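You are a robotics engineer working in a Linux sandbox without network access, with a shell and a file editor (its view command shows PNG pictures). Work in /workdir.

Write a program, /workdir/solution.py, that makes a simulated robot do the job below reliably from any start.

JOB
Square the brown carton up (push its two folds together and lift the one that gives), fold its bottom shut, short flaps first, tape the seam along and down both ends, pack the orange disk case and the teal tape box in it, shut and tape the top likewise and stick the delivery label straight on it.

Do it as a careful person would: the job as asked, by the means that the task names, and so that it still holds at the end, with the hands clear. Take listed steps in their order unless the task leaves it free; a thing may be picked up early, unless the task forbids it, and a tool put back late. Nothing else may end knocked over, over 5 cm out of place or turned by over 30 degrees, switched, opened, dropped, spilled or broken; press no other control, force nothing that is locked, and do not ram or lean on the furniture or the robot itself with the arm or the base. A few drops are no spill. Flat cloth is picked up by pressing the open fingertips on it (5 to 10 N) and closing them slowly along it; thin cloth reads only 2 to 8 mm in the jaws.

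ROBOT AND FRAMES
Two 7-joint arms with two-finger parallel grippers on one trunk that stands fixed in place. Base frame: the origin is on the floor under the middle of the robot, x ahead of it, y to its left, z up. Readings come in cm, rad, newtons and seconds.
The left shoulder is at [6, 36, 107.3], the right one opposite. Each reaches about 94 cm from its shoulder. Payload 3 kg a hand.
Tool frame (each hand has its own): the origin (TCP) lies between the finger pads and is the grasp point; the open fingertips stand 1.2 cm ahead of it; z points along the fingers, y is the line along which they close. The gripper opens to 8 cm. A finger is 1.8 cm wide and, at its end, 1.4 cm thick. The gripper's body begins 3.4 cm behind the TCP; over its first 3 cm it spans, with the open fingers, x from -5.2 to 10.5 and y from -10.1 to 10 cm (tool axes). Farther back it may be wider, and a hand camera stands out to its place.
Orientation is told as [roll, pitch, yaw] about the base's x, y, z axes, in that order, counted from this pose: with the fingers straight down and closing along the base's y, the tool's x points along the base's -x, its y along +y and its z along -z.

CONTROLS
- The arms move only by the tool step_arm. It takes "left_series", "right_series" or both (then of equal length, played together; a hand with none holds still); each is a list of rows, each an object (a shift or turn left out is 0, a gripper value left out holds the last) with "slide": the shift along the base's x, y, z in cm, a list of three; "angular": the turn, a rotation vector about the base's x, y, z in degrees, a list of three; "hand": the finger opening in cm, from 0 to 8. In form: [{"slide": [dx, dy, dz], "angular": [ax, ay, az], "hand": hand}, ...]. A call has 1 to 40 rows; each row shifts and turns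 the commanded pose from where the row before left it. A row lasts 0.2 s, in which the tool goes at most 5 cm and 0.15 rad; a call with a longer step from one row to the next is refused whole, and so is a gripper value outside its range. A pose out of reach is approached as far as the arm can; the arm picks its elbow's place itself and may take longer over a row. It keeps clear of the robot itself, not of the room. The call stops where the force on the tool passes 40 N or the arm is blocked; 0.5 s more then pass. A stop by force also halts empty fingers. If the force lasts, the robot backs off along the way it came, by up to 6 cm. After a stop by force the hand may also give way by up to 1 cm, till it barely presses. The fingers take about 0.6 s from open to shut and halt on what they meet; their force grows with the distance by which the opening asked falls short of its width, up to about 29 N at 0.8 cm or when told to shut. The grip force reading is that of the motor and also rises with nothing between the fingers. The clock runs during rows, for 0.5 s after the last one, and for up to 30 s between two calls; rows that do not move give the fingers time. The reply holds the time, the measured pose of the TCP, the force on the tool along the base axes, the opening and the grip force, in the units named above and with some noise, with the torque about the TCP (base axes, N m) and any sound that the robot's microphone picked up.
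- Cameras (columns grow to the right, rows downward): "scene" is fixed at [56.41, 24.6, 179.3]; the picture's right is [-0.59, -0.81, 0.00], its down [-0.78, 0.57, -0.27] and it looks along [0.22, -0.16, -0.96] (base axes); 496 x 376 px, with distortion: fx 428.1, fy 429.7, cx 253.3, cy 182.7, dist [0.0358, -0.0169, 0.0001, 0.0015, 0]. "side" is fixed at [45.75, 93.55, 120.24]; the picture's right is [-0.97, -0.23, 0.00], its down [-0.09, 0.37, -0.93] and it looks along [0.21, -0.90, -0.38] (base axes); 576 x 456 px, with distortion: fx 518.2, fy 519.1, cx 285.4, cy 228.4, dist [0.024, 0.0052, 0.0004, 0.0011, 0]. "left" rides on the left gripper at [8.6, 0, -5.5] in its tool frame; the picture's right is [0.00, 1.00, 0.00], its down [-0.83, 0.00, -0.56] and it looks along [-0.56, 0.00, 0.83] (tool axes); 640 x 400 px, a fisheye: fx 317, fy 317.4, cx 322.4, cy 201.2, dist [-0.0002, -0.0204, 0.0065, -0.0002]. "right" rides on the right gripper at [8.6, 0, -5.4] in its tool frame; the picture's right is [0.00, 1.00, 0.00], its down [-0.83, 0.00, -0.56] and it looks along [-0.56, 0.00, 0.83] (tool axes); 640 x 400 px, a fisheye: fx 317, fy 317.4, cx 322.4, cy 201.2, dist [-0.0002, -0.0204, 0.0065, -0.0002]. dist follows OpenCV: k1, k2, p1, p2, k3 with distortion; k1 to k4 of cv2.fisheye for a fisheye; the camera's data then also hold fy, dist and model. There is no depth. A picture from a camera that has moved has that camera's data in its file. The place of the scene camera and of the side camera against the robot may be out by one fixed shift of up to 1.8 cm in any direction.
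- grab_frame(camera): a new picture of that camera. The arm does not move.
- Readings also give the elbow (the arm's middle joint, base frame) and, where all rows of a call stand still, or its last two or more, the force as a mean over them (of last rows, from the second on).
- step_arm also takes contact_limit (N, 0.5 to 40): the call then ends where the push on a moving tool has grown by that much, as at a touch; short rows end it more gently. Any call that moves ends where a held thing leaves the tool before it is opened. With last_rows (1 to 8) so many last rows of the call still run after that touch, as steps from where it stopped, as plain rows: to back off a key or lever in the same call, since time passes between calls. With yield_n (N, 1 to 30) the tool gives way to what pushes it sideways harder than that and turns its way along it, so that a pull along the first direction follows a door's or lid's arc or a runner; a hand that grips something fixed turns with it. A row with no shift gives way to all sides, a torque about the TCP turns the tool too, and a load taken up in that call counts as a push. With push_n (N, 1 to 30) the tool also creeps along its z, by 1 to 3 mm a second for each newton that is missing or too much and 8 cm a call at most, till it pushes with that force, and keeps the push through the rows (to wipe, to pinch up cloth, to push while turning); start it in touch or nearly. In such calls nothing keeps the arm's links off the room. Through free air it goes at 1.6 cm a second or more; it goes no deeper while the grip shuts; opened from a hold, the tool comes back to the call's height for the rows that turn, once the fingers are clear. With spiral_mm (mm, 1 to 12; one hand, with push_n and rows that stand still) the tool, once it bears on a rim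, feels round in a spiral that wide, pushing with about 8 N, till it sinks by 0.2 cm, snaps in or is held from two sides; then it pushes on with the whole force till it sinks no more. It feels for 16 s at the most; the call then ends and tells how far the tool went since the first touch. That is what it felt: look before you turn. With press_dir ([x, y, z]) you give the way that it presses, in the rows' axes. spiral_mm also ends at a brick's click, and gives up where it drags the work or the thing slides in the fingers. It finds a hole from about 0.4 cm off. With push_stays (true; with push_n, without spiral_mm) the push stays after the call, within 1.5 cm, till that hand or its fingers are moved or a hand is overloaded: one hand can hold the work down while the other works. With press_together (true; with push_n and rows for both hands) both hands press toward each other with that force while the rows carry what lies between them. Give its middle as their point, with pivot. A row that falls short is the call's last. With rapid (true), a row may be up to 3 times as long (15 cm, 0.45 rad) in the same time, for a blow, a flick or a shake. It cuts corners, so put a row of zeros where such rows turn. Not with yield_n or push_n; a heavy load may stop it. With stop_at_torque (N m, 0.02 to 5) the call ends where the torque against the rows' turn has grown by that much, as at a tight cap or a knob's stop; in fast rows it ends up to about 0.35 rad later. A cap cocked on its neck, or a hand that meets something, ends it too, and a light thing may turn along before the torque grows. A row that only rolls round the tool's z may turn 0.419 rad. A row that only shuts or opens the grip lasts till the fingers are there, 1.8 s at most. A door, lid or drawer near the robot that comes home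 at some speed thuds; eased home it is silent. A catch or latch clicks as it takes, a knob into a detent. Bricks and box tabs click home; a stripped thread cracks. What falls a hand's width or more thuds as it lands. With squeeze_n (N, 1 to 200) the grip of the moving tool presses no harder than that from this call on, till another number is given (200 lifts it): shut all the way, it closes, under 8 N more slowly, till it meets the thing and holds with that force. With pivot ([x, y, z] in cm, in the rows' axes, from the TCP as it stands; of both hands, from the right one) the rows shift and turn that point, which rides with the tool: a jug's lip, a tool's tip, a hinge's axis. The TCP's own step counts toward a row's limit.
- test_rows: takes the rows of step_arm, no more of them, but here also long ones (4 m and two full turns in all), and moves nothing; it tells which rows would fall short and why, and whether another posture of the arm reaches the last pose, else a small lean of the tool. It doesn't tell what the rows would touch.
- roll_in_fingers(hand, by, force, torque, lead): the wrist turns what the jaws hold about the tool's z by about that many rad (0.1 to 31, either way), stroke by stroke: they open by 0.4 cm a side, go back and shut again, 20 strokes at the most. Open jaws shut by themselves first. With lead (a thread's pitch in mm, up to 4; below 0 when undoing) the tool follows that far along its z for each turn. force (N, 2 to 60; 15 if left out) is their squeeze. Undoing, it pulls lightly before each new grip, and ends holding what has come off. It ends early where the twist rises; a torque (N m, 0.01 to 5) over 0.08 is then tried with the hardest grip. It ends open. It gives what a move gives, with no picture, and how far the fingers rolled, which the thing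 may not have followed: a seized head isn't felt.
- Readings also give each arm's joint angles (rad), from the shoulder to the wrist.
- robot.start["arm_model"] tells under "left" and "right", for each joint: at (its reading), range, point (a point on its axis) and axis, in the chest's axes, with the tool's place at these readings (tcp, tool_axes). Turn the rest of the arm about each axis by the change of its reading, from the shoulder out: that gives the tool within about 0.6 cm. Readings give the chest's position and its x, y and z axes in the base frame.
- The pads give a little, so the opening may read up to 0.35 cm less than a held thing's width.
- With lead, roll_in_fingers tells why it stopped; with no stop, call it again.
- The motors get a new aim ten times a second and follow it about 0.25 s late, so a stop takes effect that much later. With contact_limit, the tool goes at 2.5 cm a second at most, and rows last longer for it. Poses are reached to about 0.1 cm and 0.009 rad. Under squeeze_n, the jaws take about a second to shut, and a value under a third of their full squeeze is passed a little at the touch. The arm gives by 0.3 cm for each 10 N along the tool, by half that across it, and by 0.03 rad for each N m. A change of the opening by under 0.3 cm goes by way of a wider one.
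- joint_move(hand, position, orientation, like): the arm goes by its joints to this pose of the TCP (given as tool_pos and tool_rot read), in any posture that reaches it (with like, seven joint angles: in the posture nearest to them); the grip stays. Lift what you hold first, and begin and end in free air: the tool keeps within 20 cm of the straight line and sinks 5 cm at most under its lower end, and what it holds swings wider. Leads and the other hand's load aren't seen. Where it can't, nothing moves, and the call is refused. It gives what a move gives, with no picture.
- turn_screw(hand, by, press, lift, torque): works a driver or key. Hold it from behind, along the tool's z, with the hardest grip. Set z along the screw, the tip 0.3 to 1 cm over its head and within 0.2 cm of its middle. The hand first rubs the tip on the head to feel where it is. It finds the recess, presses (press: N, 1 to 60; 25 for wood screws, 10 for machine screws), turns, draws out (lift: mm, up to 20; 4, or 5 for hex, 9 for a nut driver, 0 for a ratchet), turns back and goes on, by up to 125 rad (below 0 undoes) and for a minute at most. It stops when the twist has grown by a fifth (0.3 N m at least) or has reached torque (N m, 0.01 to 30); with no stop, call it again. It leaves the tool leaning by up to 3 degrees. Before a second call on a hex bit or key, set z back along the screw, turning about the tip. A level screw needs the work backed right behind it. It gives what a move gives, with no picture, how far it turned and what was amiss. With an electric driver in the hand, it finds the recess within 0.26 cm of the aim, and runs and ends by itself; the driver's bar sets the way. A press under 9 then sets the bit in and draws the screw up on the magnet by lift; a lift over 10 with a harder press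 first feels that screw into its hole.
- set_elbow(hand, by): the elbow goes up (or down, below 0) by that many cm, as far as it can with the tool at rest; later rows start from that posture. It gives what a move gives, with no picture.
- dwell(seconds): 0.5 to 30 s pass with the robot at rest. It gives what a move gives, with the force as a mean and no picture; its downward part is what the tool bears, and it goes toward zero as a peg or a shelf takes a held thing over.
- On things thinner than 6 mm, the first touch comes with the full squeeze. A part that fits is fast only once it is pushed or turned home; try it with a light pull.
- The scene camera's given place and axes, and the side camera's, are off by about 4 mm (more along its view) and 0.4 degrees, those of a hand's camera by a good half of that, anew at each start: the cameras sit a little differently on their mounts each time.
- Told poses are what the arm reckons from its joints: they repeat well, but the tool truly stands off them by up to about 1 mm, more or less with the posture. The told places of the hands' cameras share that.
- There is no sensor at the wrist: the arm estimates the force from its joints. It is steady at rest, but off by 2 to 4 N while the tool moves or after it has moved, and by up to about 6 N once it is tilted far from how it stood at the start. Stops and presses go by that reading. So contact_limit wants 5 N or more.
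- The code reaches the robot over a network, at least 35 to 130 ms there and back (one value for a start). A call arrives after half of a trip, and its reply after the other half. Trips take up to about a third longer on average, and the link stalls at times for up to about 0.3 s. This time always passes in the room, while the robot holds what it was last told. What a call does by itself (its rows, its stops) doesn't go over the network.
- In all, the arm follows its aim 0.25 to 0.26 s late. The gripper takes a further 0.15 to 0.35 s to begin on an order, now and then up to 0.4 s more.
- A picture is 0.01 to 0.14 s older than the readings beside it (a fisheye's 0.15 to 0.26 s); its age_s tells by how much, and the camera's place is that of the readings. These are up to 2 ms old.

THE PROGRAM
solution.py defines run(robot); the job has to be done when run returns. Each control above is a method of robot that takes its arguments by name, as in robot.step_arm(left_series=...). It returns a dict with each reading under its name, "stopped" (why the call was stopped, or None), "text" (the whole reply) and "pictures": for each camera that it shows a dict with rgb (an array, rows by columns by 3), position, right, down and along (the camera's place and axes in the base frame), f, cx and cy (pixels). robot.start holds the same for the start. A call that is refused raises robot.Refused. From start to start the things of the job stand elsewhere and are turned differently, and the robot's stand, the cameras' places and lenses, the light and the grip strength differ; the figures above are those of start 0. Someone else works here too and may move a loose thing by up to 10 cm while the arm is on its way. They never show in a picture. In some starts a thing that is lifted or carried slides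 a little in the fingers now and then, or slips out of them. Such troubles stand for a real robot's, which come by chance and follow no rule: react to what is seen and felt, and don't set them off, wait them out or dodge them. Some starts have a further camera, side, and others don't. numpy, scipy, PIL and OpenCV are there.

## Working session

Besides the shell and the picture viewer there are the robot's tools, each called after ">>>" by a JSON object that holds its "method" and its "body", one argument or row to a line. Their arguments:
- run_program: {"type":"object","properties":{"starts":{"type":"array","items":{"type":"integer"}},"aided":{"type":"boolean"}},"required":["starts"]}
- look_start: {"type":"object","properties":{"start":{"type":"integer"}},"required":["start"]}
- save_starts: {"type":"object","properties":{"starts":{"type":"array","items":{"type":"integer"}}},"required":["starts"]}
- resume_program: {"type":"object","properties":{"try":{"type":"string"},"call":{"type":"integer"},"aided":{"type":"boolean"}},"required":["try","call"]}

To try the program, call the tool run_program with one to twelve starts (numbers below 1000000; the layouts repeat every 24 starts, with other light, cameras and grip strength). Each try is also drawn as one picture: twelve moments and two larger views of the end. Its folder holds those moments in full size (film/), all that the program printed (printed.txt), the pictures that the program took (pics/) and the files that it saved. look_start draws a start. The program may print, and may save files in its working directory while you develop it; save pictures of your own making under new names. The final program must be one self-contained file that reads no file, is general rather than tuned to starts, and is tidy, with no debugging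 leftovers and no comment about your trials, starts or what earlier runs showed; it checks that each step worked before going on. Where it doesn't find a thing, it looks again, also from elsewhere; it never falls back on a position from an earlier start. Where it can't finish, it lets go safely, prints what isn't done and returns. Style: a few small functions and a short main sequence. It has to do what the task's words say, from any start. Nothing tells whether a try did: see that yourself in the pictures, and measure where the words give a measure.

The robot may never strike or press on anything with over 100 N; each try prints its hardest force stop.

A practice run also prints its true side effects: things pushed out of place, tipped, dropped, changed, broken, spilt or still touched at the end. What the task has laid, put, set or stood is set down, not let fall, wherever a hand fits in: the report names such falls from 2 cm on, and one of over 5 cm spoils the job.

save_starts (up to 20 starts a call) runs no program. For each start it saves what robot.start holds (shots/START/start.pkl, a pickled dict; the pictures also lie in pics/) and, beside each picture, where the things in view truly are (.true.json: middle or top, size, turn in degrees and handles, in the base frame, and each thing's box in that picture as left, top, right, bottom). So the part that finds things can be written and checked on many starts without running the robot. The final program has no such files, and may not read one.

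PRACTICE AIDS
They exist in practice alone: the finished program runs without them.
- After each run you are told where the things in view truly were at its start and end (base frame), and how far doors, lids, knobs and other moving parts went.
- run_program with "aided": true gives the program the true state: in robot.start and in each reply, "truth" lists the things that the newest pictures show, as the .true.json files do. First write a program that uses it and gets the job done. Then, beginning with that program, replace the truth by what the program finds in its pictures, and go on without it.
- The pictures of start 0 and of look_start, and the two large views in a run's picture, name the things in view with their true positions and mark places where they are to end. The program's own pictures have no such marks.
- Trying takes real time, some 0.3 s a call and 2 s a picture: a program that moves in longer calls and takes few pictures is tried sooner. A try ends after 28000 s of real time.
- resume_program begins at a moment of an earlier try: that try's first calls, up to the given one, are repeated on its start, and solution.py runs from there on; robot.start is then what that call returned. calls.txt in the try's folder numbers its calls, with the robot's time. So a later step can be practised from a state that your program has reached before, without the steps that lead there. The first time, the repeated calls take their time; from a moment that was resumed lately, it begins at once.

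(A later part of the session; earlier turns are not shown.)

>>> {"method": "run_program", "body": {
  "starts": [27,30,31,43,33,25,26,28,29,32,34,36],
  "aided": true
}}

```text
start 27: the program ran to its end; ended at 820 s after 367 calls; force stops 0; side effects: none; picture: runs/045_start27/film.png
truly, at the start (base frame, cm): brown carton middle [67.8, -18.3, 75.2], turned -69.0 degrees; orange disk case middle [62.8, 6.3, 76.7], turned -111.0 degrees; brown carton inside top [63.9, -19.8, 82.8], turned -69.0 degrees; teal tape box middle [78.0, 5.2, 76.2], turned -174.0 degrees; delivery label middle [87.1, 7.2, 82.5], turned -87.0 degrees; brown carton back bottom flap middle [65.2, -35.4, 76.1], turned to 0.0 degrees (shut 90.0, open 0.0); brown carton front bottom flap middle [59.8, -21.5, 75.2], turned to 0.0 degrees (shut 90.0, open 0.0); brown carton back wall middle [73.3, -32.3, 76.1], turned to 178.0 degrees (shut 90.0, open 0.0); brown carton left bottom flap middle [59.0, -18.5, 75.8], turned to 0.0 degrees (shut 90.0, open 0.0); brown carton right bottom flap middle [66.7, -38.1, 75.4], turned to -0.0 degrees (shut 90.0, open 0.0); brown carton left wall middle [66.7, -15.5, 75.8], turned to 2.0 degrees (shut 90.0, open 0.0); label feeder middle [89.7, 7.3, 78.7], turned -87.0 degrees; brown carton back top flap middle [81.3, -29.1, 76.1], turned to 0.0 degrees (shut 90.0, open 0.0); brown carton front top flap middle [75.8, -15.2, 75.2], turned to 0.0 degrees (shut 90.0, open 0.0); brown carton left top flap middle [74.4, -12.5, 75.8], turned to 0.0 degrees (shut 90.0, open 0.0); red tape gun middle [82.1, -50.1, 77.9], turned 5.0 degrees
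truly, at the end (base frame, cm): brown carton middle [65.2, -14.8, 80.0], turned 178.0 degrees; orange disk case middle [65.0, -6.3, 77.0], turned 178.0 degrees; brown carton inside top [65.4, -7.2, 75.8], turned 178.0 degrees; teal tape box middle [65.1, -6.4, 79.9], turned -2.0 degrees; delivery label middle [65.1, -3.3, 85.0], turned -92.0 degrees; brown carton back top flap middle [64.9, -3.3, 84.8], turned to 90.4 degrees (shut 90.0, open 0.0); brown carton front top flap middle [65.3, -11.0, 84.8], turned to 90.4 degrees (shut 90.0, open 0.0); brown carton right top flap middle [58.2, -6.8, 84.0], turned to 96.5 degrees (shut 90.0, open 0.0); brown carton back wall middle [65.0, 0.5, 80.0], turned to 92.6 degrees (shut 90.0, open 0.0); brown carton right wall middle [54.4, -6.8, 80.0], turned to 87.4 degrees (shut 90.0, open 0.0); brown carton left top flap middle [72.0, -7.5, 83.8], turned to 98.9 degrees (shut 90.0, open 0.0); brown carton right bottom flap middle [58.2, -6.8, 75.8], turned to 93.1 degrees (shut 90.0, open 0.0); brown carton back bottom flap middle [64.9, -3.3, 75.2], turned to 90.0 degrees (shut 90.0, open 0.0); brown carton front bottom flap middle [65.3, -11.0, 75.2], turned to 90.0 degrees (shut 90.0, open 0.0); brown carton left wall middle [75.8, -7.5, 80.0], turned to 87.4 degrees (shut 90.0, open 0.0); brown carton left bottom flap middle [71.9, -7.5, 75.6], turned to 89.9 degrees (shut 90.0, open 0.0)
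truly, parts that move: brown carton back bottom flap turns from 90 (shut) to 0 (open) degrees: 0 at the start, 0 to 90.5 on the way, 90 at the end; brown carton front bottom flap turns from 90 (shut) to 0 (open) degrees: 0 at the start, -2 to 90.5 on the way, 90 at the end; brown carton back wall turns from 90 (shut) to 0 (open) degrees: 178 at the start, 45 to 178 on the way, 92.6 at the end; brown carton left bottom flap turns from 90 (shut) to 0 (open) degrees: 0 at the start, 0 to 164.3 on the way, 89.9 at the end; brown carton right bottom flap turns from 90 (shut) to 0 (open) degrees: -0 at the start, -0 to 162.7 on the way, 93.1 at the end; brown carton left wall turns from 90 (shut) to 0 (open) degrees: 2 at the start, 2 to 135 on the way, 87.4 at the end; brown carton back top flap turns from 90 (shut) to 0 (open) degrees: 0 at the start, -99.4 to 90.5 on the way, 90.4 at the end; brown carton front top flap turns from 90 (shut) to 0 (open) degrees: 0 at the start, -98.6 to 90.6 on the way, 90.4 at the end

start 30: the program ran to its end; ended at 874 s after 392 calls; force stops 0; side effects: none; picture: runs/045_start30/film.png
truly, at the start (base frame, cm): brown carton middle [63.7, -25.6, 75.2], turned -90.0 degrees; orange disk case middle [63.6, -2.3, 76.7], turned -152.0 degrees; brown carton inside top [59.5, -25.6, 82.8], turned -90.0 degrees; teal tape box middle [78.0, 4.1, 76.2], turned -118.0 degrees; delivery label middle [89.6, -5.3, 82.5], turned -70.0 degrees; brown carton front bottom flap middle [55.1, -25.7, 75.2], turned to 0.0 degrees (shut 90.0, open 0.0); brown carton left bottom flap middle [55.4, -22.7, 75.8], turned to 0.0 degrees (shut 90.0, open 0.0); brown carton back bottom flap middle [55.2, -40.7, 76.1], turned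 to 0.0 degrees (shut 90.0, open 0.0); brown carton right bottom flap middle [55.6, -43.7, 75.4], turned to -0.0 degrees (shut 90.0, open 0.0); brown carton left wall middle [63.7, -22.6, 75.8], turned to 2.0 degrees (shut 90.0, open 0.0); brown carton back wall middle [63.8, -40.6, 76.1], turned to 178.0 degrees (shut 90.0, open 0.0); brown carton right wall middle [63.9, -43.6, 75.4], turned to 2.0 degrees (shut 90.0, open 0.0); brown carton left top flap middle [71.9, -22.5, 75.8], turned to 0.0 degrees (shut 90.0, open 0.0); brown carton front top flap middle [72.4, -25.5, 75.2], turned to 0.0 degrees (shut 90.0, open 0.0); brown carton back top flap middle [72.5, -40.5, 76.1], turned to 0.0 degrees (shut 90.0, open 0.0); brown carton right top flap middle [72.1, -43.5, 75.4], turned to -0.0 degrees (shut 90.0, open 0.0)
truly, at the end (base frame, cm): brown carton middle [65.0, -39.8, 80.0], turned 179.0 degrees; orange disk case middle [64.8, -31.3, 77.2], turned -1.0 degrees; brown carton inside top [65.1, -32.1, 75.8], turned 179.0 degrees; teal tape box middle [64.8, -31.0, 80.1], turned 179.0 degrees; delivery label middle [65.6, -35.9, 85.0], turned -91.0 degrees; brown carton back top flap middle [64.6, -28.3, 84.8], turned to 90.3 degrees (shut 90.0, open 0.0); brown carton front top flap middle [65.1, -36.0, 84.8], turned to 90.5 degrees (shut 90.0, open 0.0); brown carton right top flap middle [57.9, -31.8, 84.0], turned to 96.6 degrees (shut 90.0, open 0.0); brown carton back wall middle [64.6, -24.4, 80.0], turned to 92.6 degrees (shut 90.0, open 0.0); brown carton right wall middle [54.1, -31.9, 80.0], turned to 87.4 degrees (shut 90.0, open 0.0); brown carton left top flap middle [71.8, -32.4, 83.7], turned to 101.1 degrees (shut 90.0, open 0.0); brown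 carton right bottom flap middle [57.9, -31.9, 75.9], turned to 94.4 degrees (shut 90.0, open 0.0); brown carton back bottom flap middle [64.6, -28.3, 75.2], turned to 90.0 degrees (shut 90.0, open 0.0); brown carton front bottom flap middle [65.1, -36.0, 75.2], turned to 89.9 degrees (shut 90.0, open 0.0); brown carton left wall middle [75.5, -32.3, 80.0], turned to 87.4 degrees (shut 90.0, open 0.0); brown carton left bottom flap middle [71.7, -32.4, 75.5], turned to 89.7 degrees (shut 90.0, open 0.0)
truly, parts that move: brown carton front bottom flap turns from 90 (shut) to 0 (open) degrees: 0 at the start, -2 to 90.5 on the way, 89.9 at the end; brown carton left bottom flap turns from 90 (shut) to 0 (open) degrees: 0 at the start, 0 to 163.9 on the way, 89.7 at the end; brown carton back bottom flap turns from 90 (shut) to 0 (open) degrees: 0 at the start, 0 to 90.5 on the way, 90 at the end; brown carton right bottom flap turns from 90 (shut) to 0 (open) degrees: -0 at the start, -0 to 164.8 on the way, 94.4 at the end; brown carton left wall turns from 90 (shut) to 0 (open) degrees: 2 at the start, 2 to 135 on the way, 87.4 at the end; brown carton back wall turns from 90 (shut) to 0 (open) degrees: 178 at the start, 45 to 178 on the way, 92.6 at the end; brown carton right wall turns from 90 (shut) to 0 (open) degrees: 2 at the start, 2 to 135 on the way, 87.4 at the end; brown carton left top flap turns from 90 (shut) to 0 (open) degrees: 0 at the start, -52.5 to 170.3 on the way, 101.1 at the end

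start 31: the program ran to its end; ended at 768 s after 353 calls; force stops 0; side effects: none; picture: runs/045_start31/film.png
truly, at the start (base frame, cm): brown carton middle [74.8, -3.1, 75.2], turned -101.0 degrees; orange disk case middle [80.4, 36.3, 76.7], turned 29.0 degrees; brown carton inside top [70.7, -2.3, 82.8], turned -101.0 degrees; teal tape box middle [67.7, 19.4, 76.2], turned -76.0 degrees; delivery label middle [92.5, 28.5, 82.5], turned -81.0 degrees; brown carton back bottom flap middle [63.4, -16.1, 76.1], turned to 0.0 degrees (shut 90.0, open 0.0); brown carton right bottom flap middle [63.2, -19.1, 75.4], turned to -0.0 degrees (shut 90.0, open 0.0); brown carton front bottom flap middle [66.4, -1.4, 75.2], turned to 0.0 degrees (shut 90.0, open 0.0); brown carton back wall middle [71.9, -17.8, 76.1], turned to 178.0 degrees (shut 90.0, open 0.0); brown carton left bottom flap middle [67.4, 1.5, 75.8], turned to 0.0 degrees (shut 90.0, open 0.0); brown carton left wall middle [75.4, -0.2, 75.8], turned to 2.0 degrees (shut 90.0, open 0.0); brown carton back top flap middle [80.3, -19.5, 76.1], turned to 0.0 degrees (shut 90.0, open 0.0)
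truly, at the end (base frame, cm): brown carton middle [66.8, -11.7, 80.0], turned 176.0 degrees; orange disk case middle [67.0, -3.3, 77.2], turned 175.0 degrees; brown carton inside top [67.3, -4.1, 75.8], turned 176.0 degrees; teal tape box middle [66.9, -3.3, 80.1], turned 177.0 degrees; delivery label middle [67.2, -0.5, 85.0], turned -94.0 degrees; brown carton back top flap middle [67.0, -0.1, 84.8], turned to 90.3 degrees (shut 90.0, open 0.0); brown carton front top flap middle [67.1, -7.9, 84.8], turned to 90.5 degrees (shut 90.0, open 0.0); brown carton right top flap middle [60.1, -3.4, 84.0], turned to 96.3 degrees (shut 90.0, open 0.0); brown carton back wall middle [67.3, 3.7, 80.0], turned to 92.6 degrees (shut 90.0, open 0.0); brown carton right wall middle [56.4, -3.2, 80.0], turned to 87.4 degrees (shut 90.0, open 0.0); brown carton left top flap middle [73.9, -4.7, 83.7], turned to 100.2 degrees (shut 90.0, open 0.0); brown carton right bottom flap middle [60.2, -3.4, 75.9], turned to 94.9 degrees (shut 90.0, open 0.0); brown carton back bottom flap middle [67.0, -0.2, 75.2], turned to 90.0 degrees (shut 90.0, open 0.0); brown carton front bottom flap middle [67.1, -7.9, 75.2], turned to 90.0 degrees (shut 90.0, open 0.0); brown carton left wall middle [77.7, -4.8, 80.0], turned to 87.4 degrees (shut 90.0, open 0.0); brown carton left bottom flap middle [73.9, -4.7, 75.5], turned to 89.7 degrees (shut 90.0, open 0.0)
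truly, parts that move: brown carton back bottom flap turns from 90 (shut) to 0 (open) degrees: 0 at the start, 0 to 90.5 on the way, 90 at the end; brown carton right bottom flap turns from 90 (shut) to 0 (open) degrees: -0 at the start, -0 to 165.9 on the way, 94.9 at the end; brown carton front bottom flap turns from 90 (shut) to 0 (open) degrees: 0 at the start, -2 to 90.5 on the way, 90 at the end; brown carton back wall turns from 90 (shut) to 0 (open) degrees: 178 at the start, 45 to 178 on the way, 92.6 at the end; brown carton left bottom flap turns from 90 (shut) to 0 (open) degrees: 0 at the start, 0 to 165.2 on the way, 89.7 at the end; brown carton left wall turns from 90 (shut) to 0 (open) degrees: 2 at the start, 2 to 135 on the way, 87.4 at the end; brown carton back top flap turns from 90 (shut) to 0 (open) degrees: 0 at the start, -98.1 to 90.5 on the way, 90.3 at the end; brown carton front top flap turns from 90 (shut) to 0 (open) degrees: 0 at the start, -97.8 to 90.6 on the way, 90.5 at the end

start 43: the program ran to its end; ended at 773 s after 351 calls; force stops 0; side effects: none; picture: runs/045_start43/film.png
truly, at the start (base frame, cm): brown carton middle [69.7, 8.1, 75.2], turned -106.0 degrees; orange disk case middle [59.4, 28.9, 76.7], turned 31.0 degrees; brown carton inside top [65.7, 9.2, 82.8], turned -106.0 degrees; teal tape box middle [71.1, 27.8, 76.2], turned 166.0 degrees; delivery label middle [85.9, 36.7, 82.5], turned -118.0 degrees; brown carton back bottom flap middle [57.4, -4.0, 76.1], turned to 0.0 degrees (shut 90.0, open 0.0); brown carton right bottom flap middle [57.0, -7.0, 75.4], turned to -0.0 degrees (shut 90.0, open 0.0); brown carton back wall middle [65.7, -6.3, 76.1], turned to 178.0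 degrees (shut 90.0, open 0.0); brown carton front bottom flap middle [61.4, 10.4, 75.2], turned to 0.0 degrees (shut 90.0, open 0.0); brown carton left bottom flap middle [62.6, 13.2, 75.8], turned to 0.0 degrees (shut 90.0, open 0.0); label feeder middle [88.2, 35.5, 78.7], turned -118.0 degrees
truly, at the end (base frame, cm): brown carton middle [65.5, -7.2, 80.0], turned -179.0 degrees; orange disk case middle [65.0, 1.3, 77.0], turned 0.0 degrees; brown carton inside top [65.4, 0.5, 75.8], turned -179.0 degrees; teal tape box middle [62.3, 22.3, 76.2], turned 44.0 degrees; delivery label middle [65.0, 4.1, 85.0], turned -89.0 degrees; brown carton back top flap middle [64.7, 4.3, 84.8], turned to 90.4 degrees (shut 90.0, open 0.0); brown carton front top flap middle [65.4, -3.4, 84.8], turned to 90.4 degrees (shut 90.0, open 0.0); brown carton right top flap middle [58.2, 0.6, 84.0], turned to 97.0 degrees (shut 90.0, open 0.0); brown carton back wall middle [64.6, 8.1, 80.0], turned to 92.6 degrees (shut 90.0, open 0.0); brown carton right wall middle [54.4, 0.4, 80.0], turned to 87.4 degrees (shut 90.0, open 0.0); brown carton left top flap middle [72.0, 0.4, 83.8], turned to 99.3 degrees (shut 90.0, open 0.0); brown carton right bottom flap middle [58.2, 0.6, 75.9], turned to 95.4 degrees (shut 90.0, open 0.0); brown carton back bottom flap middle [64.7, 4.3, 75.2], turned to 90.0 degrees (shut 90.0, open 0.0); brown carton front bottom flap middle [65.4, -3.4, 75.2], turned to 90.0 degrees (shut 90.0, open 0.0); brown carton left wall middle [75.7, 0.6, 80.0], turned to 87.4 degrees (shut 90.0, open 0.0); brown carton left bottom flap middle [71.9, 0.4, 75.9], turned to 94.9 degrees (shut 90.0, open 0.0)
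truly, parts that move: brown carton back bottom flap turns from 90 (shut) to 0 (open) degrees: 0 at the start, 0 to 90.5 on the way, 90 at the end; brown carton right bottom flap turns from 90 (shut) to 0 (open) degrees: -0 at the start, -0 to 166 on the way, 95.4 at the end; brown carton back wall turns from 90 (shut) to 0 (open) degrees: 178 at the start, 45 to 178 on the way, 92.6 at the end; brown carton front bottom flap turns from 90 (shut) to 0 (open) degrees: 0 at the start, -2 to 90.5 on the way, 90 at the end; brown carton left bottom flap turns from 90 (shut) to 0 (open) degrees: 0 at the start, 0 to 164.7 on the way, 94.9 at the end; brown carton left wall turns from 90 (shut) to 0 (open) degrees: 2 at the start, 2 to 135 on the way, 87.4 at the end; brown carton back top flap turns from 90 (shut) to 0 (open) degrees: 0 at the start, -98.2 to 90.5 on the way, 90.4 at the end; brown carton right wall turns from 90 (shut) to 0 (open) degrees: 2 at the start, 2 to 92.2 on the way, 87.4 at the end
put_in: stopped in row 17 (left hand): the held thing left the tool; the commanded pose is now the measured one
   at #217 ['put_in:688', 'move:152']

start 33: the program ran to its end; ended at 779 s after 352 calls; force stops 0; side effects: none; picture: runs/045_start33/film.png
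truly, at the start (base frame, cm): brown carton middle [69.2, -6.5, 75.2], turned -62.0 degrees; orange disk case middle [70.4, 31.3, 76.7], turned -46.0 degrees; brown carton inside top [65.5, -8.5, 82.8], turned -62.0 degrees; teal tape box middle [61.7, 11.4, 76.2], turned 82.0 degrees; delivery label middle [84.6, 27.5, 82.5], turned -107.0 degrees; brown carton left bottom flap middle [60.5, -7.7, 75.8], turned to 0.0 degrees (shut 90.0, open 0.0); brown carton front bottom flap middle [61.6, -10.5, 75.2], turned to 0.0 degrees (shut 90.0, open 0.0); brown carton back bottom flap middle [68.6, -23.8, 76.1], turned to 0.0 degrees (shut 90.0, open 0.0); brown carton right bottom flap middle [70.3, -26.3, 75.4], turned to -0.0 degrees (shut 90.0, open 0.0); brown carton left wall middle [67.8, -3.9, 75.8], turned to 2.0 degrees (shut 90.0, open 0.0); brown carton back wall middle [76.2, -19.8, 76.1], turned to 178.0 degrees (shut 90.0, open 0.0); brown carton left top flap middle [75.1, 0.0, 75.8], turned to 0.0 degrees (shut 90.0, open 0.0); red tape gun middle [74.9, -38.2, 77.9], turned 14.0 degrees; brown carton front top flap middle [76.9, -2.5, 75.2], turned to 0.0 degrees (shut 90.0, open 0.0); label feeder middle [87.1, 26.8, 78.7], turned -107.0 degrees; brown carton back top flap middle [83.8, -15.8, 76.1], turned to 0.0 degrees (shut 90.0, open 0.0)
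truly, at the end (base frame, cm): brown carton middle [66.1, -14.9, 80.0], turned -179.0 degrees; orange disk case middle [65.5, -6.2, 77.0], turned -179.0 degrees; brown carton inside top [65.9, -7.2, 75.8], turned -179.0 degrees; teal tape box middle [65.5, -6.2, 79.9], turned 1.0 degrees; delivery label middle [65.1, -3.5, 85.0], turned -88.0 degrees; brown carton back top flap middle [65.2, -3.4, 84.8], turned to 90.4 degrees (shut 90.0, open 0.0); brown carton front top flap middle [66.0, -11.1, 84.8], turned to 90.4 degrees (shut 90.0, open 0.0); brown carton right top flap middle [58.7, -7.2, 83.9], turned to 98.2 degrees (shut 90.0, open 0.0); brown carton back wall middle [65.1, 0.5, 80.0], turned to 92.6 degrees (shut 90.0, open 0.0); brown carton right wall middle [54.9, -7.4, 80.0], turned to 87.4 degrees (shut 90.0, open 0.0); brown carton left top flap middle [72.5, -7.2, 83.9], turned to 98.3 degrees (shut 90.0, open 0.0); brown carton right bottom flap middle [58.7, -7.2, 75.8], turned to 93.4 degrees (shut 90.0, open 0.0); brown carton back bottom flap middle [65.2, -3.4, 75.2], turned to 90.0 degrees (shut 90.0, open 0.0); brown carton front bottom flap middle [66.0, -11.1, 75.2], turned to 90.0 degrees (shut 90.0, open 0.0); brown carton left wall middle [76.3, -7.0, 80.0], turned to 87.4 degrees (shut 90.0, open 0.0); brown carton left bottom flap middle [72.5, -7.2, 75.8], turned to 93.1 degrees (shut 90.0, open 0.0)
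truly, parts that move: brown carton left bottom flap turns from 90 (shut) to 0 (open) degrees: 0 at the start, 0 to 163 on the way, 93.1 at the end; brown carton front bottom flap turns from 90 (shut) to 0 (open) degrees: 0 at the start, -2 to 90.5 on the way, 90 at the end; brown carton back bottom flap turns from 90 (shut) to 0 (open) degrees: 0 at the start, 0 to 90.5 on the way, 90 at the end; brown carton right bottom flap turns from 90 (shut) to 0 (open) degrees: -0 at the start, -0 to 163 on the way, 93.4 at the end; brown carton left wall turns from 90 (shut) to 0 (open) degrees: 2 at the start, 2 to 135 on the way, 87.4 at the end; brown carton back wall turns from 90 (shut) to 0 (open) degrees: 178 at the start, 45 to 178 on the way, 92.6 at the end; brown carton left top flap turns from 90 (shut) to 0 (open) degrees: 0 at the start, -48.2 to 165.6 on the way, 98.3 at the end; brown carton front top flap turns from 90 (shut) to 0 (open) degrees: 0 at the start, -98.8 to 90.5 on the way, 90.4 at the end

start 25: the program ran to its end; ended at 775 s after 353 calls; force stops 0; side effects: none; picture: runs/045_start25/film.png
truly, at the start (base frame, cm): brown carton middle [70.5, 6.5, 75.2], turned -90.0 degrees; orange disk case middle [57.6, 32.0, 76.7], turned -157.0 degrees; brown carton inside top [66.3, 6.5, 82.8], turned -90.0 degrees; teal tape box middle [69.7, 31.3, 76.2], turned 49.0 degrees; delivery label middle [89.5, 27.5, 82.5], turned -90.0 degrees; brown carton back bottom flap middle [61.9, -8.5, 76.1], turned to 0.0 degrees (shut 90.0, open 0.0); brown carton left bottom flap middle [62.3, 9.5, 75.8], turned to 0.0 degrees (shut 90.0, open 0.0); brown carton right bottom flap middle [62.3, -11.5, 75.4], turned to -0.0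 degrees (shut 90.0, open 0.0); brown carton front bottom flap middle [61.9, 6.5, 75.2], turned to 0.0 degrees (shut 90.0, open 0.0); brown carton left wall middle [70.5, 9.5, 75.8], turned to 2.0 degrees (shut 90.0, open 0.0); brown carton back wall middle [70.5, -8.5, 76.1], turned to 178.0 degrees (shut 90.0, open 0.0); brown carton right wall middle [70.5, -11.5, 75.4], turned to 2.0 degrees (shut 90.0, open 0.0)
truly, at the end (base frame, cm): brown carton middle [66.2, -7.7, 80.0], turned -177.0 degrees; orange disk case middle [65.5, 0.6, 77.2], turned 2.0 degrees; brown carton inside top [65.8, -0.1, 75.8], turned -177.0 degrees; teal tape box middle [65.9, 0.6, 80.1], turned 3.0 degrees; delivery label middle [65.0, 3.6, 85.0], turned -87.0 degrees; brown carton back top flap middle [65.0, 3.8, 84.8], turned to 90.4 degrees (shut 90.0, open 0.0); brown carton front top flap middle [66.0, -3.9, 84.8], turned to 90.3 degrees (shut 90.0, open 0.0); brown carton right top flap middle [58.6, -0.3, 83.6], turned to 101.7 degrees (shut 90.0, open 0.0); brown carton back wall middle [64.8, 7.6, 80.0], turned to 92.6 degrees (shut 90.0, open 0.0); brown carton right wall middle [54.9, -0.6, 80.0], turned to 87.4 degrees (shut 90.0, open 0.0); brown carton left top flap middle [72.4, 0.1, 84.1], turned to 95.1 degrees (shut 90.0, open 0.0); brown carton right bottom flap middle [58.7, -0.3, 75.5], turned to 89.7 degrees (shut 90.0, open 0.0); brown carton back bottom flap middle [65.0, 3.8, 75.2], turned to 90.0 degrees (shut 90.0, open 0.0); brown carton front bottom flap middle [66.0, -3.9, 75.2], turned to 90.0 degrees (shut 90.0, open 0.0); brown carton left wall middle [76.2, 0.5, 80.0], turned to 87.4 degrees (shut 90.0, open 0.0); brown carton left bottom flap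 middle [72.4, 0.1, 75.8], turned to 93.9 degrees (shut 90.0, open 0.0)
truly, parts that move: brown carton back bottom flap turns from 90 (shut) to 0 (open) degrees: 0 at the start, 0 to 90.5 on the way, 90 at the end; brown carton left bottom flap turns from 90 (shut) to 0 (open) degrees: 0 at the start, 0 to 163.8 on the way, 93.9 at the end; brown carton right bottom flap turns from 90 (shut) to 0 (open) degrees: -0 at the start, -0 to 165.1 on the way, 89.7 at the end; brown carton front bottom flap turns from 90 (shut) to 0 (open) degrees: 0 at the start, -2 to 90.5 on the way, 90 at the end; brown carton left wall turns from 90 (shut) to 0 (open) degrees: 2 at the start, 2 to 135 on the way, 87.4 at the end; brown carton back wall turns from 90 (shut) to 0 (open) degrees: 178 at the start, 45 to 178 on the way, 92.6 at the end; brown carton right wall turns from 90 (shut) to 0 (open) degrees: 2 at the start, 2 to 135 on the way, 87.4 at the end; brown carton right top flap turns from 90 (shut) to 0 (open) degrees: -0 at the start, -50.9 to 171.1 on the way, 101.7 at the end

start 26: the program ran to its end; ended at 767 s after 353 calls; force stops 0; side effects: none; picture: runs/045_start26/film.png
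truly, at the start (base frame, cm): brown carton middle [74.7, -11.5, 75.2], turned -109.0 degrees; orange disk case middle [68.5, 14.1, 76.7], turned 100.0 degrees; brown carton inside top [70.7, -10.1, 82.8], turned -109.0 degrees; teal tape box middle [80.3, 10.9, 76.2], turned -23.0 degrees; delivery label middle [92.0, 9.9, 82.5], turned -120.0 degrees; brown carton back bottom flap middle [61.8, -22.9, 76.1], turned to 0.0 degrees (shut 90.0, open 0.0); brown carton right bottom flap middle [61.2, -25.9, 75.4], turned to -0.0 degrees (shut 90.0, open 0.0); brown carton back wall middle [69.9, -25.7, 76.1], turned to 178.0 degrees (shut 90.0, open 0.0); brown carton right wall middle [69.0, -28.5, 75.4], turned to 2.0 degrees (shut 90.0, open 0.0); brown carton front bottom flap middle [66.5, -8.7, 75.2], turned to 0.0 degrees (shut 90.0, open 0.0); brown carton back top flap middle [78.1, -28.4, 76.1], turned to 0.0 degrees (shut 90.0, open 0.0); brown carton right top flap middle [76.8, -31.1, 75.4], turned to -0.0 degrees (shut 90.0, open 0.0); brown carton left bottom flap middle [67.9, -6.0, 75.8], turned to 0.0 degrees (shut 90.0, open 0.0); brown carton left wall middle [75.7, -8.6, 75.8], turned to 2.0 degrees (shut 90.0, open 0.0); red tape gun middle [70.9, -48.3, 77.9], turned 14.0 degrees; brown carton front top flap middle [82.9, -14.2, 75.2], turned to 0.0 degrees (shut 90.0, open 0.0)
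truly, at the end (base frame, cm): brown carton middle [65.3, -15.0, 80.0], turned 180.0 degrees; orange disk case middle [64.8, -6.1, 77.0], turned 0.0 degrees; brown carton inside top [65.3, -7.3, 75.8], turned 180.0 degrees; teal tape box middle [64.9, -6.6, 79.9], turned 180.0 degrees; delivery label middle [64.9, -3.7, 85.0], turned -90.0 degrees; brown carton back top flap middle [64.6, -3.4, 84.8], turned to 90.4 degrees (shut 90.0, open 0.0); brown carton front top flap middle [65.3, -11.1, 84.8], turned to 90.4 degrees (shut 90.0, open 0.0); brown carton right top flap middle [58.0, -7.1, 83.8], turned to 99.5 degrees (shut 90.0, open 0.0); brown carton back wall middle [64.6, 0.4, 80.0], turned to 92.6 degrees (shut 90.0, open 0.0); brown carton right wall middle [54.3, -7.3, 80.0], turned to 87.4 degrees (shut 90.0, open 0.0); brown carton left top flap middle [71.9, -7.4, 83.9], turned to 97.9 degrees (shut 90.0, open 0.0); brown carton right bottom flap middle [58.1, -7.1, 75.9], turned to 94.7 degrees (shut 90.0, open 0.0); brown carton back bottom flap middle [64.6, -3.4, 75.2], turned to 90.0 degrees (shut 90.0, open 0.0); brown carton front bottom flap middle [65.3, -11.1, 75.2], turned to 90.0 degrees (shut 90.0, open 0.0); brown carton left wall middle [75.6, -7.3, 80.0], turned to 87.4 degrees (shut 90.0, open 0.0); brown carton left bottom flap middle [71.8, -7.4, 75.9], turned to 94.9 degrees (shut 90.0, open 0.0)
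truly, parts that move: brown carton back bottom flap turns from 90 (shut) to 0 (open) degrees: 0 at the start, 0 to 90.5 on the way, 90 at the end; brown carton right bottom flap turns from 90 (shut) to 0 (open) degrees: -0 at the start, -0 to 164.5 on the way, 94.7 at the end; brown carton back wall turns from 90 (shut) to 0 (open) degrees: 178 at the start, 45.4 to 178 on the way, 92.6 at the end; brown carton right wall turns from 90 (shut) to 0 (open) degrees: 2 at the start, 2 to 134.6 on the way, 87.4 at the end; brown carton front bottom flap turns from 90 (shut) to 0 (open) degrees: 0 at the start, -2 to 90.5 on the way, 90 at the end; brown carton back top flap turns from 90 (shut) to 0 (open) degrees: 0 at the start, -98.9 to 90.6 on the way, 90.4 at the end; brown carton right top flap turns from 90 (shut) to 0 (open) degrees: -0 at the start, -52.7 to 167.6 on the way, 99.5 at the end; brown carton left bottom flap turns from 90 (shut) to 0 (open) degrees: 0 at the start, 0 to 165.1 on the way, 94.9 at the end

start 28: the program ran to its end; ended at 901 s after 424 calls; force stops 0; side effects: none; picture: runs/045_start28/film.png
truly, at the start (base frame, cm): brown carton middle [70.3, -12.7, 75.2], turned -62.0 degrees; orange disk case middle [61.5, 6.6, 76.7], turned 76.0 degrees; brown carton inside top [66.6, -14.7, 82.8], turned -62.0 degrees; teal tape box middle [65.2, 16.6, 76.2], turned -12.0 degrees; delivery label middle [87.0, 8.3, 82.5], turned -77.0 degrees; brown carton back bottom flap middle [69.7, -30.0, 76.1], turned to 0.0 degrees (shut 90.0, open 0.0); brown carton front bottom flap middle [62.7, -16.8, 75.2], turned to 0.0 degrees (shut 90.0, open 0.0); brown carton left bottom flap middle [61.6, -13.9, 75.8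], turned to 0.0 degrees (shut 90.0, open 0.0); brown carton right bottom flap middle [71.5, -32.5, 75.4], turned to -0.0 degrees (shut 90.0, open 0.0); red tape gun middle [70.0, -46.7, 77.9], turned 1.0 degrees; brown carton back wall middle [77.4, -26.0, 76.1], turned to 178.0 degrees (shut 90.0, open 0.0); brown carton left wall middle [68.9, -10.1, 75.8], turned to 2.0 degrees (shut 90.0, open 0.0)
truly, at the end (base frame, cm): brown carton middle [65.6, -18.6, 80.0], turned 180.0 degrees; orange disk case middle [65.2, -10.1, 77.2], turned -1.0 degrees; brown carton inside top [65.6, -11.0, 75.8], turned 180.0 degrees; teal tape box middle [65.0, -10.1, 80.1], turned 179.0 degrees; delivery label middle [65.2, -7.2, 85.0], turned -90.0 degrees; brown carton back top flap middle [64.9, -7.1, 84.8], turned to 90.3 degrees (shut 90.0, open 0.0); brown carton front top flap middle [65.6, -14.8, 84.8], turned to 90.4 degrees (shut 90.0, open 0.0); brown carton right top flap middle [58.4, -10.8, 83.9], turned to 97.1 degrees (shut 90.0, open 0.0); brown carton back wall middle [65.0, -3.3, 80.0], turned to 92.6 degrees (shut 90.0, open 0.0); brown carton right wall middle [54.6, -10.9, 80.0], turned to 87.4 degrees (shut 90.0, open 0.0); brown carton left top flap middle [72.2, -11.1, 83.7], turned to 100.3 degrees (shut 90.0, open 0.0); brown carton right bottom flap middle [58.4, -10.8, 75.8], turned to 94.0 degrees (shut 90.0, open 0.0); brown carton back bottom flap middle [64.9, -7.1, 75.2], turned to 89.9 degrees (shut 90.0, open 0.0); brown carton front bottom flap middle [65.6, -14.8, 75.2], turned to 89.9 degrees (shut 90.0, open 0.0); brown carton left wall middle [75.9, -11.0, 80.0], turned to 87.4 degrees (shut 90.0, open 0.0); brown carton left bottom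 flap middle [72.1, -11.1, 75.6], turned to 89.7 degrees (shut 90.0, open 0.0)
truly, parts that move: brown carton back bottom flap turns from 90 (shut) to 0 (open) degrees: 0 at the start, 0 to 90.5 on the way, 89.9 at the end; brown carton front bottom flap turns from 90 (shut) to 0 (open) degrees: 0 at the start, -2 to 90.5 on the way, 89.9 at the end; brown carton left bottom flap turns from 90 (shut) to 0 (open) degrees: 0 at the start, 0 to 164.7 on the way, 89.7 at the end; brown carton right bottom flap turns from 90 (shut) to 0 (open) degrees: -0 at the start, -0 to 164.1 on the way, 94 at the end; brown carton back wall turns from 90 (shut) to 0 (open) degrees: 178 at the start, 45 to 178 on the way, 92.6 at the end; brown carton left wall turns from 90 (shut) to 0 (open) degrees: 2 at the start, 2 to 135 on the way, 87.4 at the end; brown carton back top flap turns from 90 (shut) to 0 (open) degrees: 0 at the start, -97.9 to 90.5 on the way, 90.3 at the end; brown carton left top flap turns from 90 (shut) to 0 (open) degrees: 0 at the start, -51.3 to 168.9 on the way, 100.3 at the end
put_in: stopped in row 12 (left hand): the held thing left the tool; the commanded pose is now the measured one
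   at #203 ['put_in:688', 'move:152']
tape_seam: stopped in row 11 (right hand): the held thing left the tool; the commanded pose is now the measured one
   at #293 ['tape_seam:675', 'move:152']

start 29: the program ran to its end; ended at 831 s after 365 calls; force stops 0; side effects: none; picture: runs/045_start29/film.png
truly, at the start (base frame, cm): brown carton middle [65.8, -7.1, 75.2], turned -60.0 degrees; orange disk case middle [59.6, 12.2, 76.7], turned -75.0 degrees; brown carton inside top [62.1, -9.2, 82.8], turned -60.0 degrees; teal tape box middle [80.8, 11.1, 76.2], turned 7.0 degrees; delivery label middle [90.1, 17.7, 82.5], turned -79.0 degrees; brown carton back bottom flap middle [65.9, -24.4, 76.1], turned to 0.0 degrees (shut 90.0, open 0.0); brown carton right bottom flap middle [67.8, -26.8, 75.4], turned to -0.0 degrees (shut 90.0, open 0.0); brown carton back wall middle [73.3, -20.0, 76.1], turned to 178.0 degrees (shut 90.0, open 0.0); brown carton front bottom flap middle [58.3, -11.5, 75.2], turned to 0.0 degrees (shut 90.0, open 0.0); brown carton right wall middle [74.9, -22.6, 75.4], turned to 2.0 degrees (shut 90.0, open 0.0); brown carton left bottom flap middle [57.1, -8.7, 75.8], turned to 0.0 degrees (shut 90.0, open 0.0); brown carton left wall middle [64.2, -4.5, 75.8], turned to 2.0 degrees (shut 90.0, open 0.0); red tape gun middle [79.4, -37.2, 77.9], turned 11.0 degrees; brown carton back top flap middle [80.8, -15.6, 76.1], turned to 0.0 degrees (shut 90.0, open 0.0); brown carton front top flap middle [73.2, -2.7, 75.2], turned to 0.0 degrees (shut 90.0, open 0.0); brown carton left top flap middle [71.3, -0.3, 75.8], turned to 0.0 degrees (shut 90.0, open 0.0)
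truly, at the end (base frame, cm): brown carton middle [65.6, -14.8, 80.0], turned 179.0 degrees; orange disk case middle [65.4, -6.2, 77.2], turned 179.0 degrees; brown carton inside top [65.7, -7.1, 75.8], turned 179.0 degrees; teal tape box middle [65.3, -6.4, 80.1], turned 178.0 degrees; delivery label middle [65.5, -3.7, 85.0], turned -91.0 degrees; brown carton back top flap middle [65.2, -3.2, 84.8], turned to 90.4 degrees (shut 90.0, open 0.0); brown carton front top flap middle [65.7, -11.0, 84.8], turned to 90.4 degrees (shut 90.0, open 0.0); brown carton right top flap middle [58.5, -6.8, 83.9], turned to 97.4 degrees (shut 90.0, open 0.0); brown carton back wall middle [65.2, 0.6, 80.0], turned to 92.6 degrees (shut 90.0, open 0.0); brown carton right wall middle [54.7, -6.9, 80.0], turned to 87.4 degrees (shut 90.0, open 0.0); brown carton left top flap middle [72.3, -7.4, 83.8], turned to 99.0 degrees (shut 90.0, open 0.0); brown carton right bottom flap middle [58.5, -6.8, 75.9], turned to 94.6 degrees (shut 90.0, open 0.0); brown carton back bottom flap middle [65.2, -3.2, 75.2], turned to 90.0 degrees (shut 90.0, open 0.0); brown carton front bottom flap middle [65.7, -11.0, 75.2], turned to 90.0 degrees (shut 90.0, open 0.0); brown carton left wall middle [76.1, -7.3, 80.0], turned to 87.4 degrees (shut 90.0, open 0.0); brown carton left bottom flap middle [72.3, -7.4, 75.5], turned to 89.7 degrees (shut 90.0, open 0.0)
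truly, parts that move: brown carton back bottom flap turns from 90 (shut) to 0 (open) degrees: 0 at the start, 0 to 90.5 on the way, 90 at the end; brown carton right bottom flap turns from 90 (shut) to 0 (open) degrees: -0 at the start, -0 to 165.2 on the way, 94.6 at the end; brown carton back wall turns from 90 (shut) to 0 (open) degrees: 178 at the start, 45 to 178 on the way, 92.6 at the end; brown carton front bottom flap turns from 90 (shut) to 0 (open) degrees: 0 at the start, -2.1 to 90.5 on the way, 90 at the end; brown carton right wall turns from 90 (shut) to 0 (open) degrees: 2 at the start, 2 to 135 on the way, 87.4 at the end; brown carton left bottom flap turns from 90 (shut) to 0 (open) degrees: 0 at the start, 0 to 163.8 on the way, 89.7 at the end; brown carton left wall turns from 90 (shut) to 0 (open) degrees: 2 at the start, 2 to 135 on the way, 87.4 at the end; brown carton back top flap turns from 90 (shut) to 0 (open) degrees: 0 at the start, -99.1 to 90.5 on the way, 90.4 at the end

start 32: the program ran to its end; ended at 767 s after 352 calls; force stops 0; side effects: none; picture: runs/045_start32/film.png
truly, at the start (base frame, cm): brown carton middle [74.1, -16.2, 75.2], turned -81.0 degrees; orange disk case middle [61.3, 18.7, 76.7], turned 106.0 degrees; brown carton inside top [69.9, -16.8, 82.8], turned -81.0 degrees; teal tape box middle [73.9, 11.1, 76.2], turned 3.0 degrees; delivery label middle [89.8, 8.0, 82.5], turned -88.0 degrees; brown carton back bottom flap middle [67.8, -32.3, 76.1], turned to 0.0 degrees (shut 90.0, open 0.0); brown carton right bottom flap middle [68.7, -35.2, 75.4], turned to -0.0 degrees (shut 90.0, open 0.0); brown carton front bottom flap middle [65.5, -17.5, 75.2], turned to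 0.0 degrees (shut 90.0, open 0.0); brown carton left bottom flap middle [65.5, -14.4, 75.8], turned to 0.0 degrees (shut 90.0, open 0.0); brown carton back wall middle [76.4, -31.0, 76.1], turned to 178.0 degrees (shut 90.0, open 0.0); red tape gun middle [71.4, -48.9, 77.9], turned -6.0 degrees; brown carton left wall middle [73.6, -13.2, 75.8], turned to 2.0 degrees (shut 90.0, open 0.0); brown carton back top flap middle [84.9, -29.7, 76.1], turned to 0.0 degrees (shut 90.0, open 0.0); brown carton front top flap middle [82.6, -14.8, 75.2], turned to 0.0 degrees (shut 90.0, open 0.0); brown carton left top flap middle [81.8, -11.9, 75.8], turned to 0.0 degrees (shut 90.0, open 0.0); label feeder middle [92.4, 8.1, 78.7], turned -88.0 degrees
truly, at the end (base frame, cm): brown carton middle [66.1, -14.6, 80.0], turned -179.0 degrees; orange disk case middle [65.7, -6.1, 77.0], turned 1.0 degrees; brown carton inside top [66.0, -7.0, 75.8], turned -179.0 degrees; teal tape box middle [65.8, -5.9, 79.9], turned -179.0 degrees; delivery label middle [65.4, -3.1, 85.0], turned -89.0 degrees; brown carton back top flap middle [65.3, -3.1, 84.8], turned to 90.4 degrees (shut 90.0, open 0.0); brown carton front top flap middle [66.0, -10.8, 84.8], turned to 90.4 degrees (shut 90.0, open 0.0); brown carton right top flap middle [58.7, -6.9, 83.9], turned to 98.1 degrees (shut 90.0, open 0.0); brown carton back wall middle [65.2, 0.7, 80.0], turned to 92.6 degrees (shut 90.0, open 0.0); brown carton right wall middle [55.0, -7.1, 80.0], turned to 87.4 degrees (shut 90.0, open 0.0); brown carton left top flap middle [72.6, -7.0, 83.8], turned to 99.5 degrees (shut 90.0, open 0.0); brown carton right bottom flap middle [58.8, -6.9, 75.9], turned to 94.9 degrees (shut 90.0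, open 0.0); brown carton back bottom flap middle [65.3, -3.1, 75.2], turned to 90.0 degrees (shut 90.0, open 0.0); brown carton front bottom flap middle [66.0, -10.8, 75.2], turned to 90.0 degrees (shut 90.0, open 0.0); brown carton left wall middle [76.3, -6.8, 80.0], turned to 87.4 degrees (shut 90.0, open 0.0); brown carton left bottom flap middle [72.5, -7.0, 75.6], turned to 89.9 degrees (shut 90.0, open 0.0)
truly, parts that move: brown carton back bottom flap turns from 90 (shut) to 0 (open) degrees: 0 at the start, 0 to 90.5 on the way, 90 at the end; brown carton right bottom flap turns from 90 (shut) to 0 (open) degrees: -0 at the start, -0 to 165.8 on the way, 94.9 at the end; brown carton front bottom flap turns from 90 (shut) to 0 (open) degrees: 0 at the start, -2.1 to 90.5 on the way, 90 at the end; brown carton left bottom flap turns from 90 (shut) to 0 (open) degrees: 0 at the start, 0 to 165.7 on the way, 89.9 at the end; brown carton back wall turns from 90 (shut) to 0 (open) degrees: 178 at the start, 45 to 178 on the way, 92.6 at the end; brown carton left wall turns from 90 (shut) to 0 (open) degrees: 2 at the start, 2 to 135 on the way, 87.4 at the end; brown carton back top flap turns from 90 (shut) to 0 (open) degrees: 0 at the start, -99.4 to 90.5 on the way, 90.4 at the end; brown carton front top flap turns from 90 (shut) to 0 (open) degrees: 0 at the start, -99.5 to 90.5 on the way, 90.4 at the end

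start 34: the program ran to its end; ended at 769 s after 352 calls; force stops 0; side effects: none; picture: runs/045_start34/film.png
truly, at the start (base frame, cm): brown carton middle [63.9, -12.0, 75.2], turned -91.0 degrees; orange disk case middle [75.8, 10.1, 76.7], turned -53.0 degrees; brown carton inside top [59.7, -11.9, 82.8], turned -91.0 degrees; teal tape box middle [63.5, 20.0, 76.2], turned 64.0 degrees; delivery label middle [90.0, 5.5, 82.5], turned -104.0 degrees; brown carton back bottom flap middle [54.9, -26.8, 76.1], turned to 0.0 degrees (shut 90.0, open 0.0); brown carton right bottom flap middle [55.2, -29.8, 75.4], turned to -0.0 degrees (shut 90.0, open 0.0); brown carton back wall middle [63.5, -27.0, 76.1], turned to 178.0 degrees (shut 90.0, open 0.0); brown carton right wall middle [63.5, -30.0, 75.4], turned to 2.0 degrees (shut 90.0, open 0.0); brown carton front bottom flap middle [55.2, -11.8, 75.2], turned to 0.0 degrees (shut 90.0, open 0.0); brown carton back top flap middle [72.2, -27.2, 76.1], turned to 0.0 degrees (shut 90.0, open 0.0); brown carton right top flap middle [71.7, -30.2, 75.4], turned to -0.0 degrees (shut 90.0, open 0.0); brown carton left bottom flap middle [55.7, -8.8, 75.8], turned to 0.0 degrees (shut 90.0, open 0.0); brown carton left wall middle [63.9, -9.0, 75.8], turned to 2.0 degrees (shut 90.0, open 0.0); brown carton front top flap middle [72.5, -12.2, 75.2], turned to 0.0 degrees (shut 90.0, open 0.0); brown carton left top flap middle [72.2, -9.1, 75.8], turned to 0.0 degrees (shut 90.0, open 0.0)
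truly, at the end (base frame, cm): brown carton middle [65.9, -14.8, 80.0], turned -179.0 degrees; orange disk case middle [65.5, -6.2, 77.2], turned -180.0 degrees; brown carton inside top [65.8, -7.1, 75.8], turned -179.0 degrees; teal tape box middle [65.5, -6.3, 80.1], turned 1.0 degrees; delivery label middle [66.1, -3.6, 85.0], turned -89.0 degrees; brown carton back top flap middle [65.1, -3.3, 84.8], turned to 90.4 degrees (shut 90.0, open 0.0); brown carton front top flap middle [65.9, -11.0, 84.8], turned to 90.5 degrees (shut 90.0, open 0.0); brown carton right top flap middle [58.6, -7.1, 83.9], turned to 97.5 degrees (shut 90.0, open 0.0); brown carton back wall middle [65.0, 0.5, 80.0], turned to 92.6 degrees (shut 90.0, open 0.0); brown carton right wall middle [54.8, -7.3, 80.0], turned to 87.4 degrees (shut 90.0, open 0.0); brown carton left top flap middle [72.4, -7.2, 83.7], turned to 100.4 degrees (shut 90.0, open 0.0); brown carton right bottom flap middle [58.6, -7.1, 75.9], turned to 94.7 degrees (shut 90.0, open 0.0); brown carton back bottom flap middle [65.1, -3.3, 75.2], turned to 90.0 degrees (shut 90.0, open 0.0); brown carton front bottom flap middle [65.9, -11.0, 75.2], turned to 90.0 degrees (shut 90.0, open 0.0); brown carton left wall middle [76.2, -6.9, 80.0], turned to 87.4 degrees (shut 90.0, open 0.0); brown carton left bottom flap middle [72.4, -7.2, 75.5], turned to 89.7 degrees (shut 90.0, open 0.0)
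truly, parts that move: brown carton back bottom flap turns from 90 (shut) to 0 (open) degrees: 0 at the start, 0 to 90.5 on the way, 90 at the end; brown carton right bottom flap turns from 90 (shut) to 0 (open) degrees: -0 at the start, -0 to 165.5 on the way, 94.7 at the end; brown carton back wall turns from 90 (shut) to 0 (open) degrees: 178 at the start, 45 to 178 on the way, 92.6 at the end; brown carton right wall turns from 90 (shut) to 0 (open) degrees: 2 at the start, 2 to 135 on the way, 87.4 at the end; brown carton front bottom flap turns from 90 (shut) to 0 (open) degrees: 0 at the start, -2 to 90.5 on the way, 90 at the end; brown carton back top flap turns from 90 (shut) to 0 (open) degrees: 0 at the start, -99.1 to 90.5 on the way, 90.4 at the end; brown carton right top flap turns from 90 (shut) to 0 (open) degrees: -0 at the start, -53.2 to 164.3 on the way, 97.5 at the end; brown carton left bottom flap turns from 90 (shut) to 0 (open) degrees: 0 at the start, 0 to 164.4 on the way, 89.7 at the end

start 36: the program ran to its end; ended at 774 s after 352 calls; force stops 0; side effects: none; picture: runs/045_start36/film.png
truly, at the start (base frame, cm): brown carton middle [64.6, -3.0, 75.2], turned -80.0 degrees; orange disk case middle [63.9, 23.9, 76.7], turned 86.0 degrees; brown carton inside top [60.5, -3.7, 82.8], turned -80.0 degrees; teal tape box middle [76.6, 22.1, 76.2], turned -175.0 degrees; delivery label middle [87.5, 20.4, 82.5], turned -106.0 degrees; brown carton back bottom flap middle [58.8, -19.3, 76.1], turned to 0.0 degrees (shut 90.0, open 0.0); brown carton right bottom flap middle [59.7, -22.1, 75.4], turned to -0.0 degrees (shut 90.0, open 0.0); brown carton back wall middle [67.3, -17.7, 76.1], turned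 to 178.0 degrees (shut 90.0, open 0.0); brown carton right wall middle [67.8, -20.7, 75.4], turned to 2.0 degrees (shut 90.0, open 0.0); brown carton front bottom flap middle [56.1, -4.5, 75.2], turned to 0.0 degrees (shut 90.0, open 0.0); brown carton left bottom flap middle [56.0, -1.5, 75.8], turned to 0.0 degrees (shut 90.0, open 0.0); brown carton back top flap middle [75.8, -16.2, 76.1], turned to 0.0 degrees (shut 90.0, open 0.0); brown carton right top flap middle [75.9, -19.2, 75.4], turned to -0.0 degrees (shut 90.0, open 0.0); brown carton left wall middle [64.1, 0.0, 75.8], turned to 2.0 degrees (shut 90.0, open 0.0); brown carton front top flap middle [73.1, -1.4, 75.2], turned to 0.0 degrees (shut 90.0, open 0.0); brown carton left top flap middle [72.2, 1.5, 75.8], turned to 0.0 degrees (shut 90.0, open 0.0)
truly, at the end (base frame, cm): brown carton middle [66.0, -14.6, 80.0], turned -179.0 degrees; orange disk case middle [65.6, -6.1, 77.0], turned 2.0 degrees; brown carton inside top [65.9, -7.0, 75.8], turned -179.0 degrees; teal tape box middle [65.5, -5.9, 79.9], turned 1.0 degrees; delivery label middle [65.2, -3.4, 85.0], turned -89.0 degrees; brown carton back top flap middle [65.2, -3.1, 84.8], turned to 90.4 degrees (shut 90.0, open 0.0); brown carton front top flap middle [65.9, -10.8, 84.8], turned to 90.5 degrees (shut 90.0, open 0.0); brown carton right top flap middle [58.7, -6.9, 83.9], turned to 97.2 degrees (shut 90.0, open 0.0); brown carton back wall middle [65.1, 0.7, 80.0], turned to 92.6 degrees (shut 90.0, open 0.0); brown carton right wall middle [54.9, -7.1, 80.0], turned to 87.4 degrees (shut 90.0, open 0.0); brown carton left top flap middle [72.5, -7.0, 83.7], turned to 100.3 degrees (shut 90.0, open 0.0); brown carton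 right bottom flap middle [58.7, -6.9, 75.8], turned to 93.8 degrees (shut 90.0, open 0.0); brown carton back bottom flap middle [65.2, -3.1, 75.2], turned to 90.0 degrees (shut 90.0, open 0.0); brown carton front bottom flap middle [65.9, -10.8, 75.2], turned to 90.0 degrees (shut 90.0, open 0.0); brown carton left wall middle [76.2, -6.8, 80.0], turned to 87.4 degrees (shut 90.0, open 0.0); brown carton left bottom flap middle [72.4, -7.0, 75.6], turned to 89.9 degrees (shut 90.0, open 0.0)
truly, parts that move: brown carton back bottom flap turns from 90 (shut) to 0 (open) degrees: 0 at the start, 0 to 90.5 on the way, 90 at the end; brown carton right bottom flap turns from 90 (shut) to 0 (open) degrees: -0 at the start, -0 to 164 on the way, 93.8 at the end; brown carton back wall turns from 90 (shut) to 0 (open) degrees: 178 at the start, 45 to 178 on the way, 92.6 at the end; brown carton right wall turns from 90 (shut) to 0 (open) degrees: 2 at the start, 2 to 135 on the way, 87.4 at the end; brown carton front bottom flap turns from 90 (shut) to 0 (open) degrees: 0 at the start, -2 to 90.5 on the way, 90 at the end; brown carton left bottom flap turns from 90 (shut) to 0 (open) degrees: 0 at the start, 0 to 162.9 on the way, 89.9 at the end; brown carton back top flap turns from 90 (shut) to 0 (open) degrees: 0 at the start, -98.6 to 90.5 on the way, 90.4 at the end; brown carton right top flap turns from 90 (shut) to 0 (open) degrees: -0 at the start, -52.7 to 164 on the way, 97.2 at the end
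```

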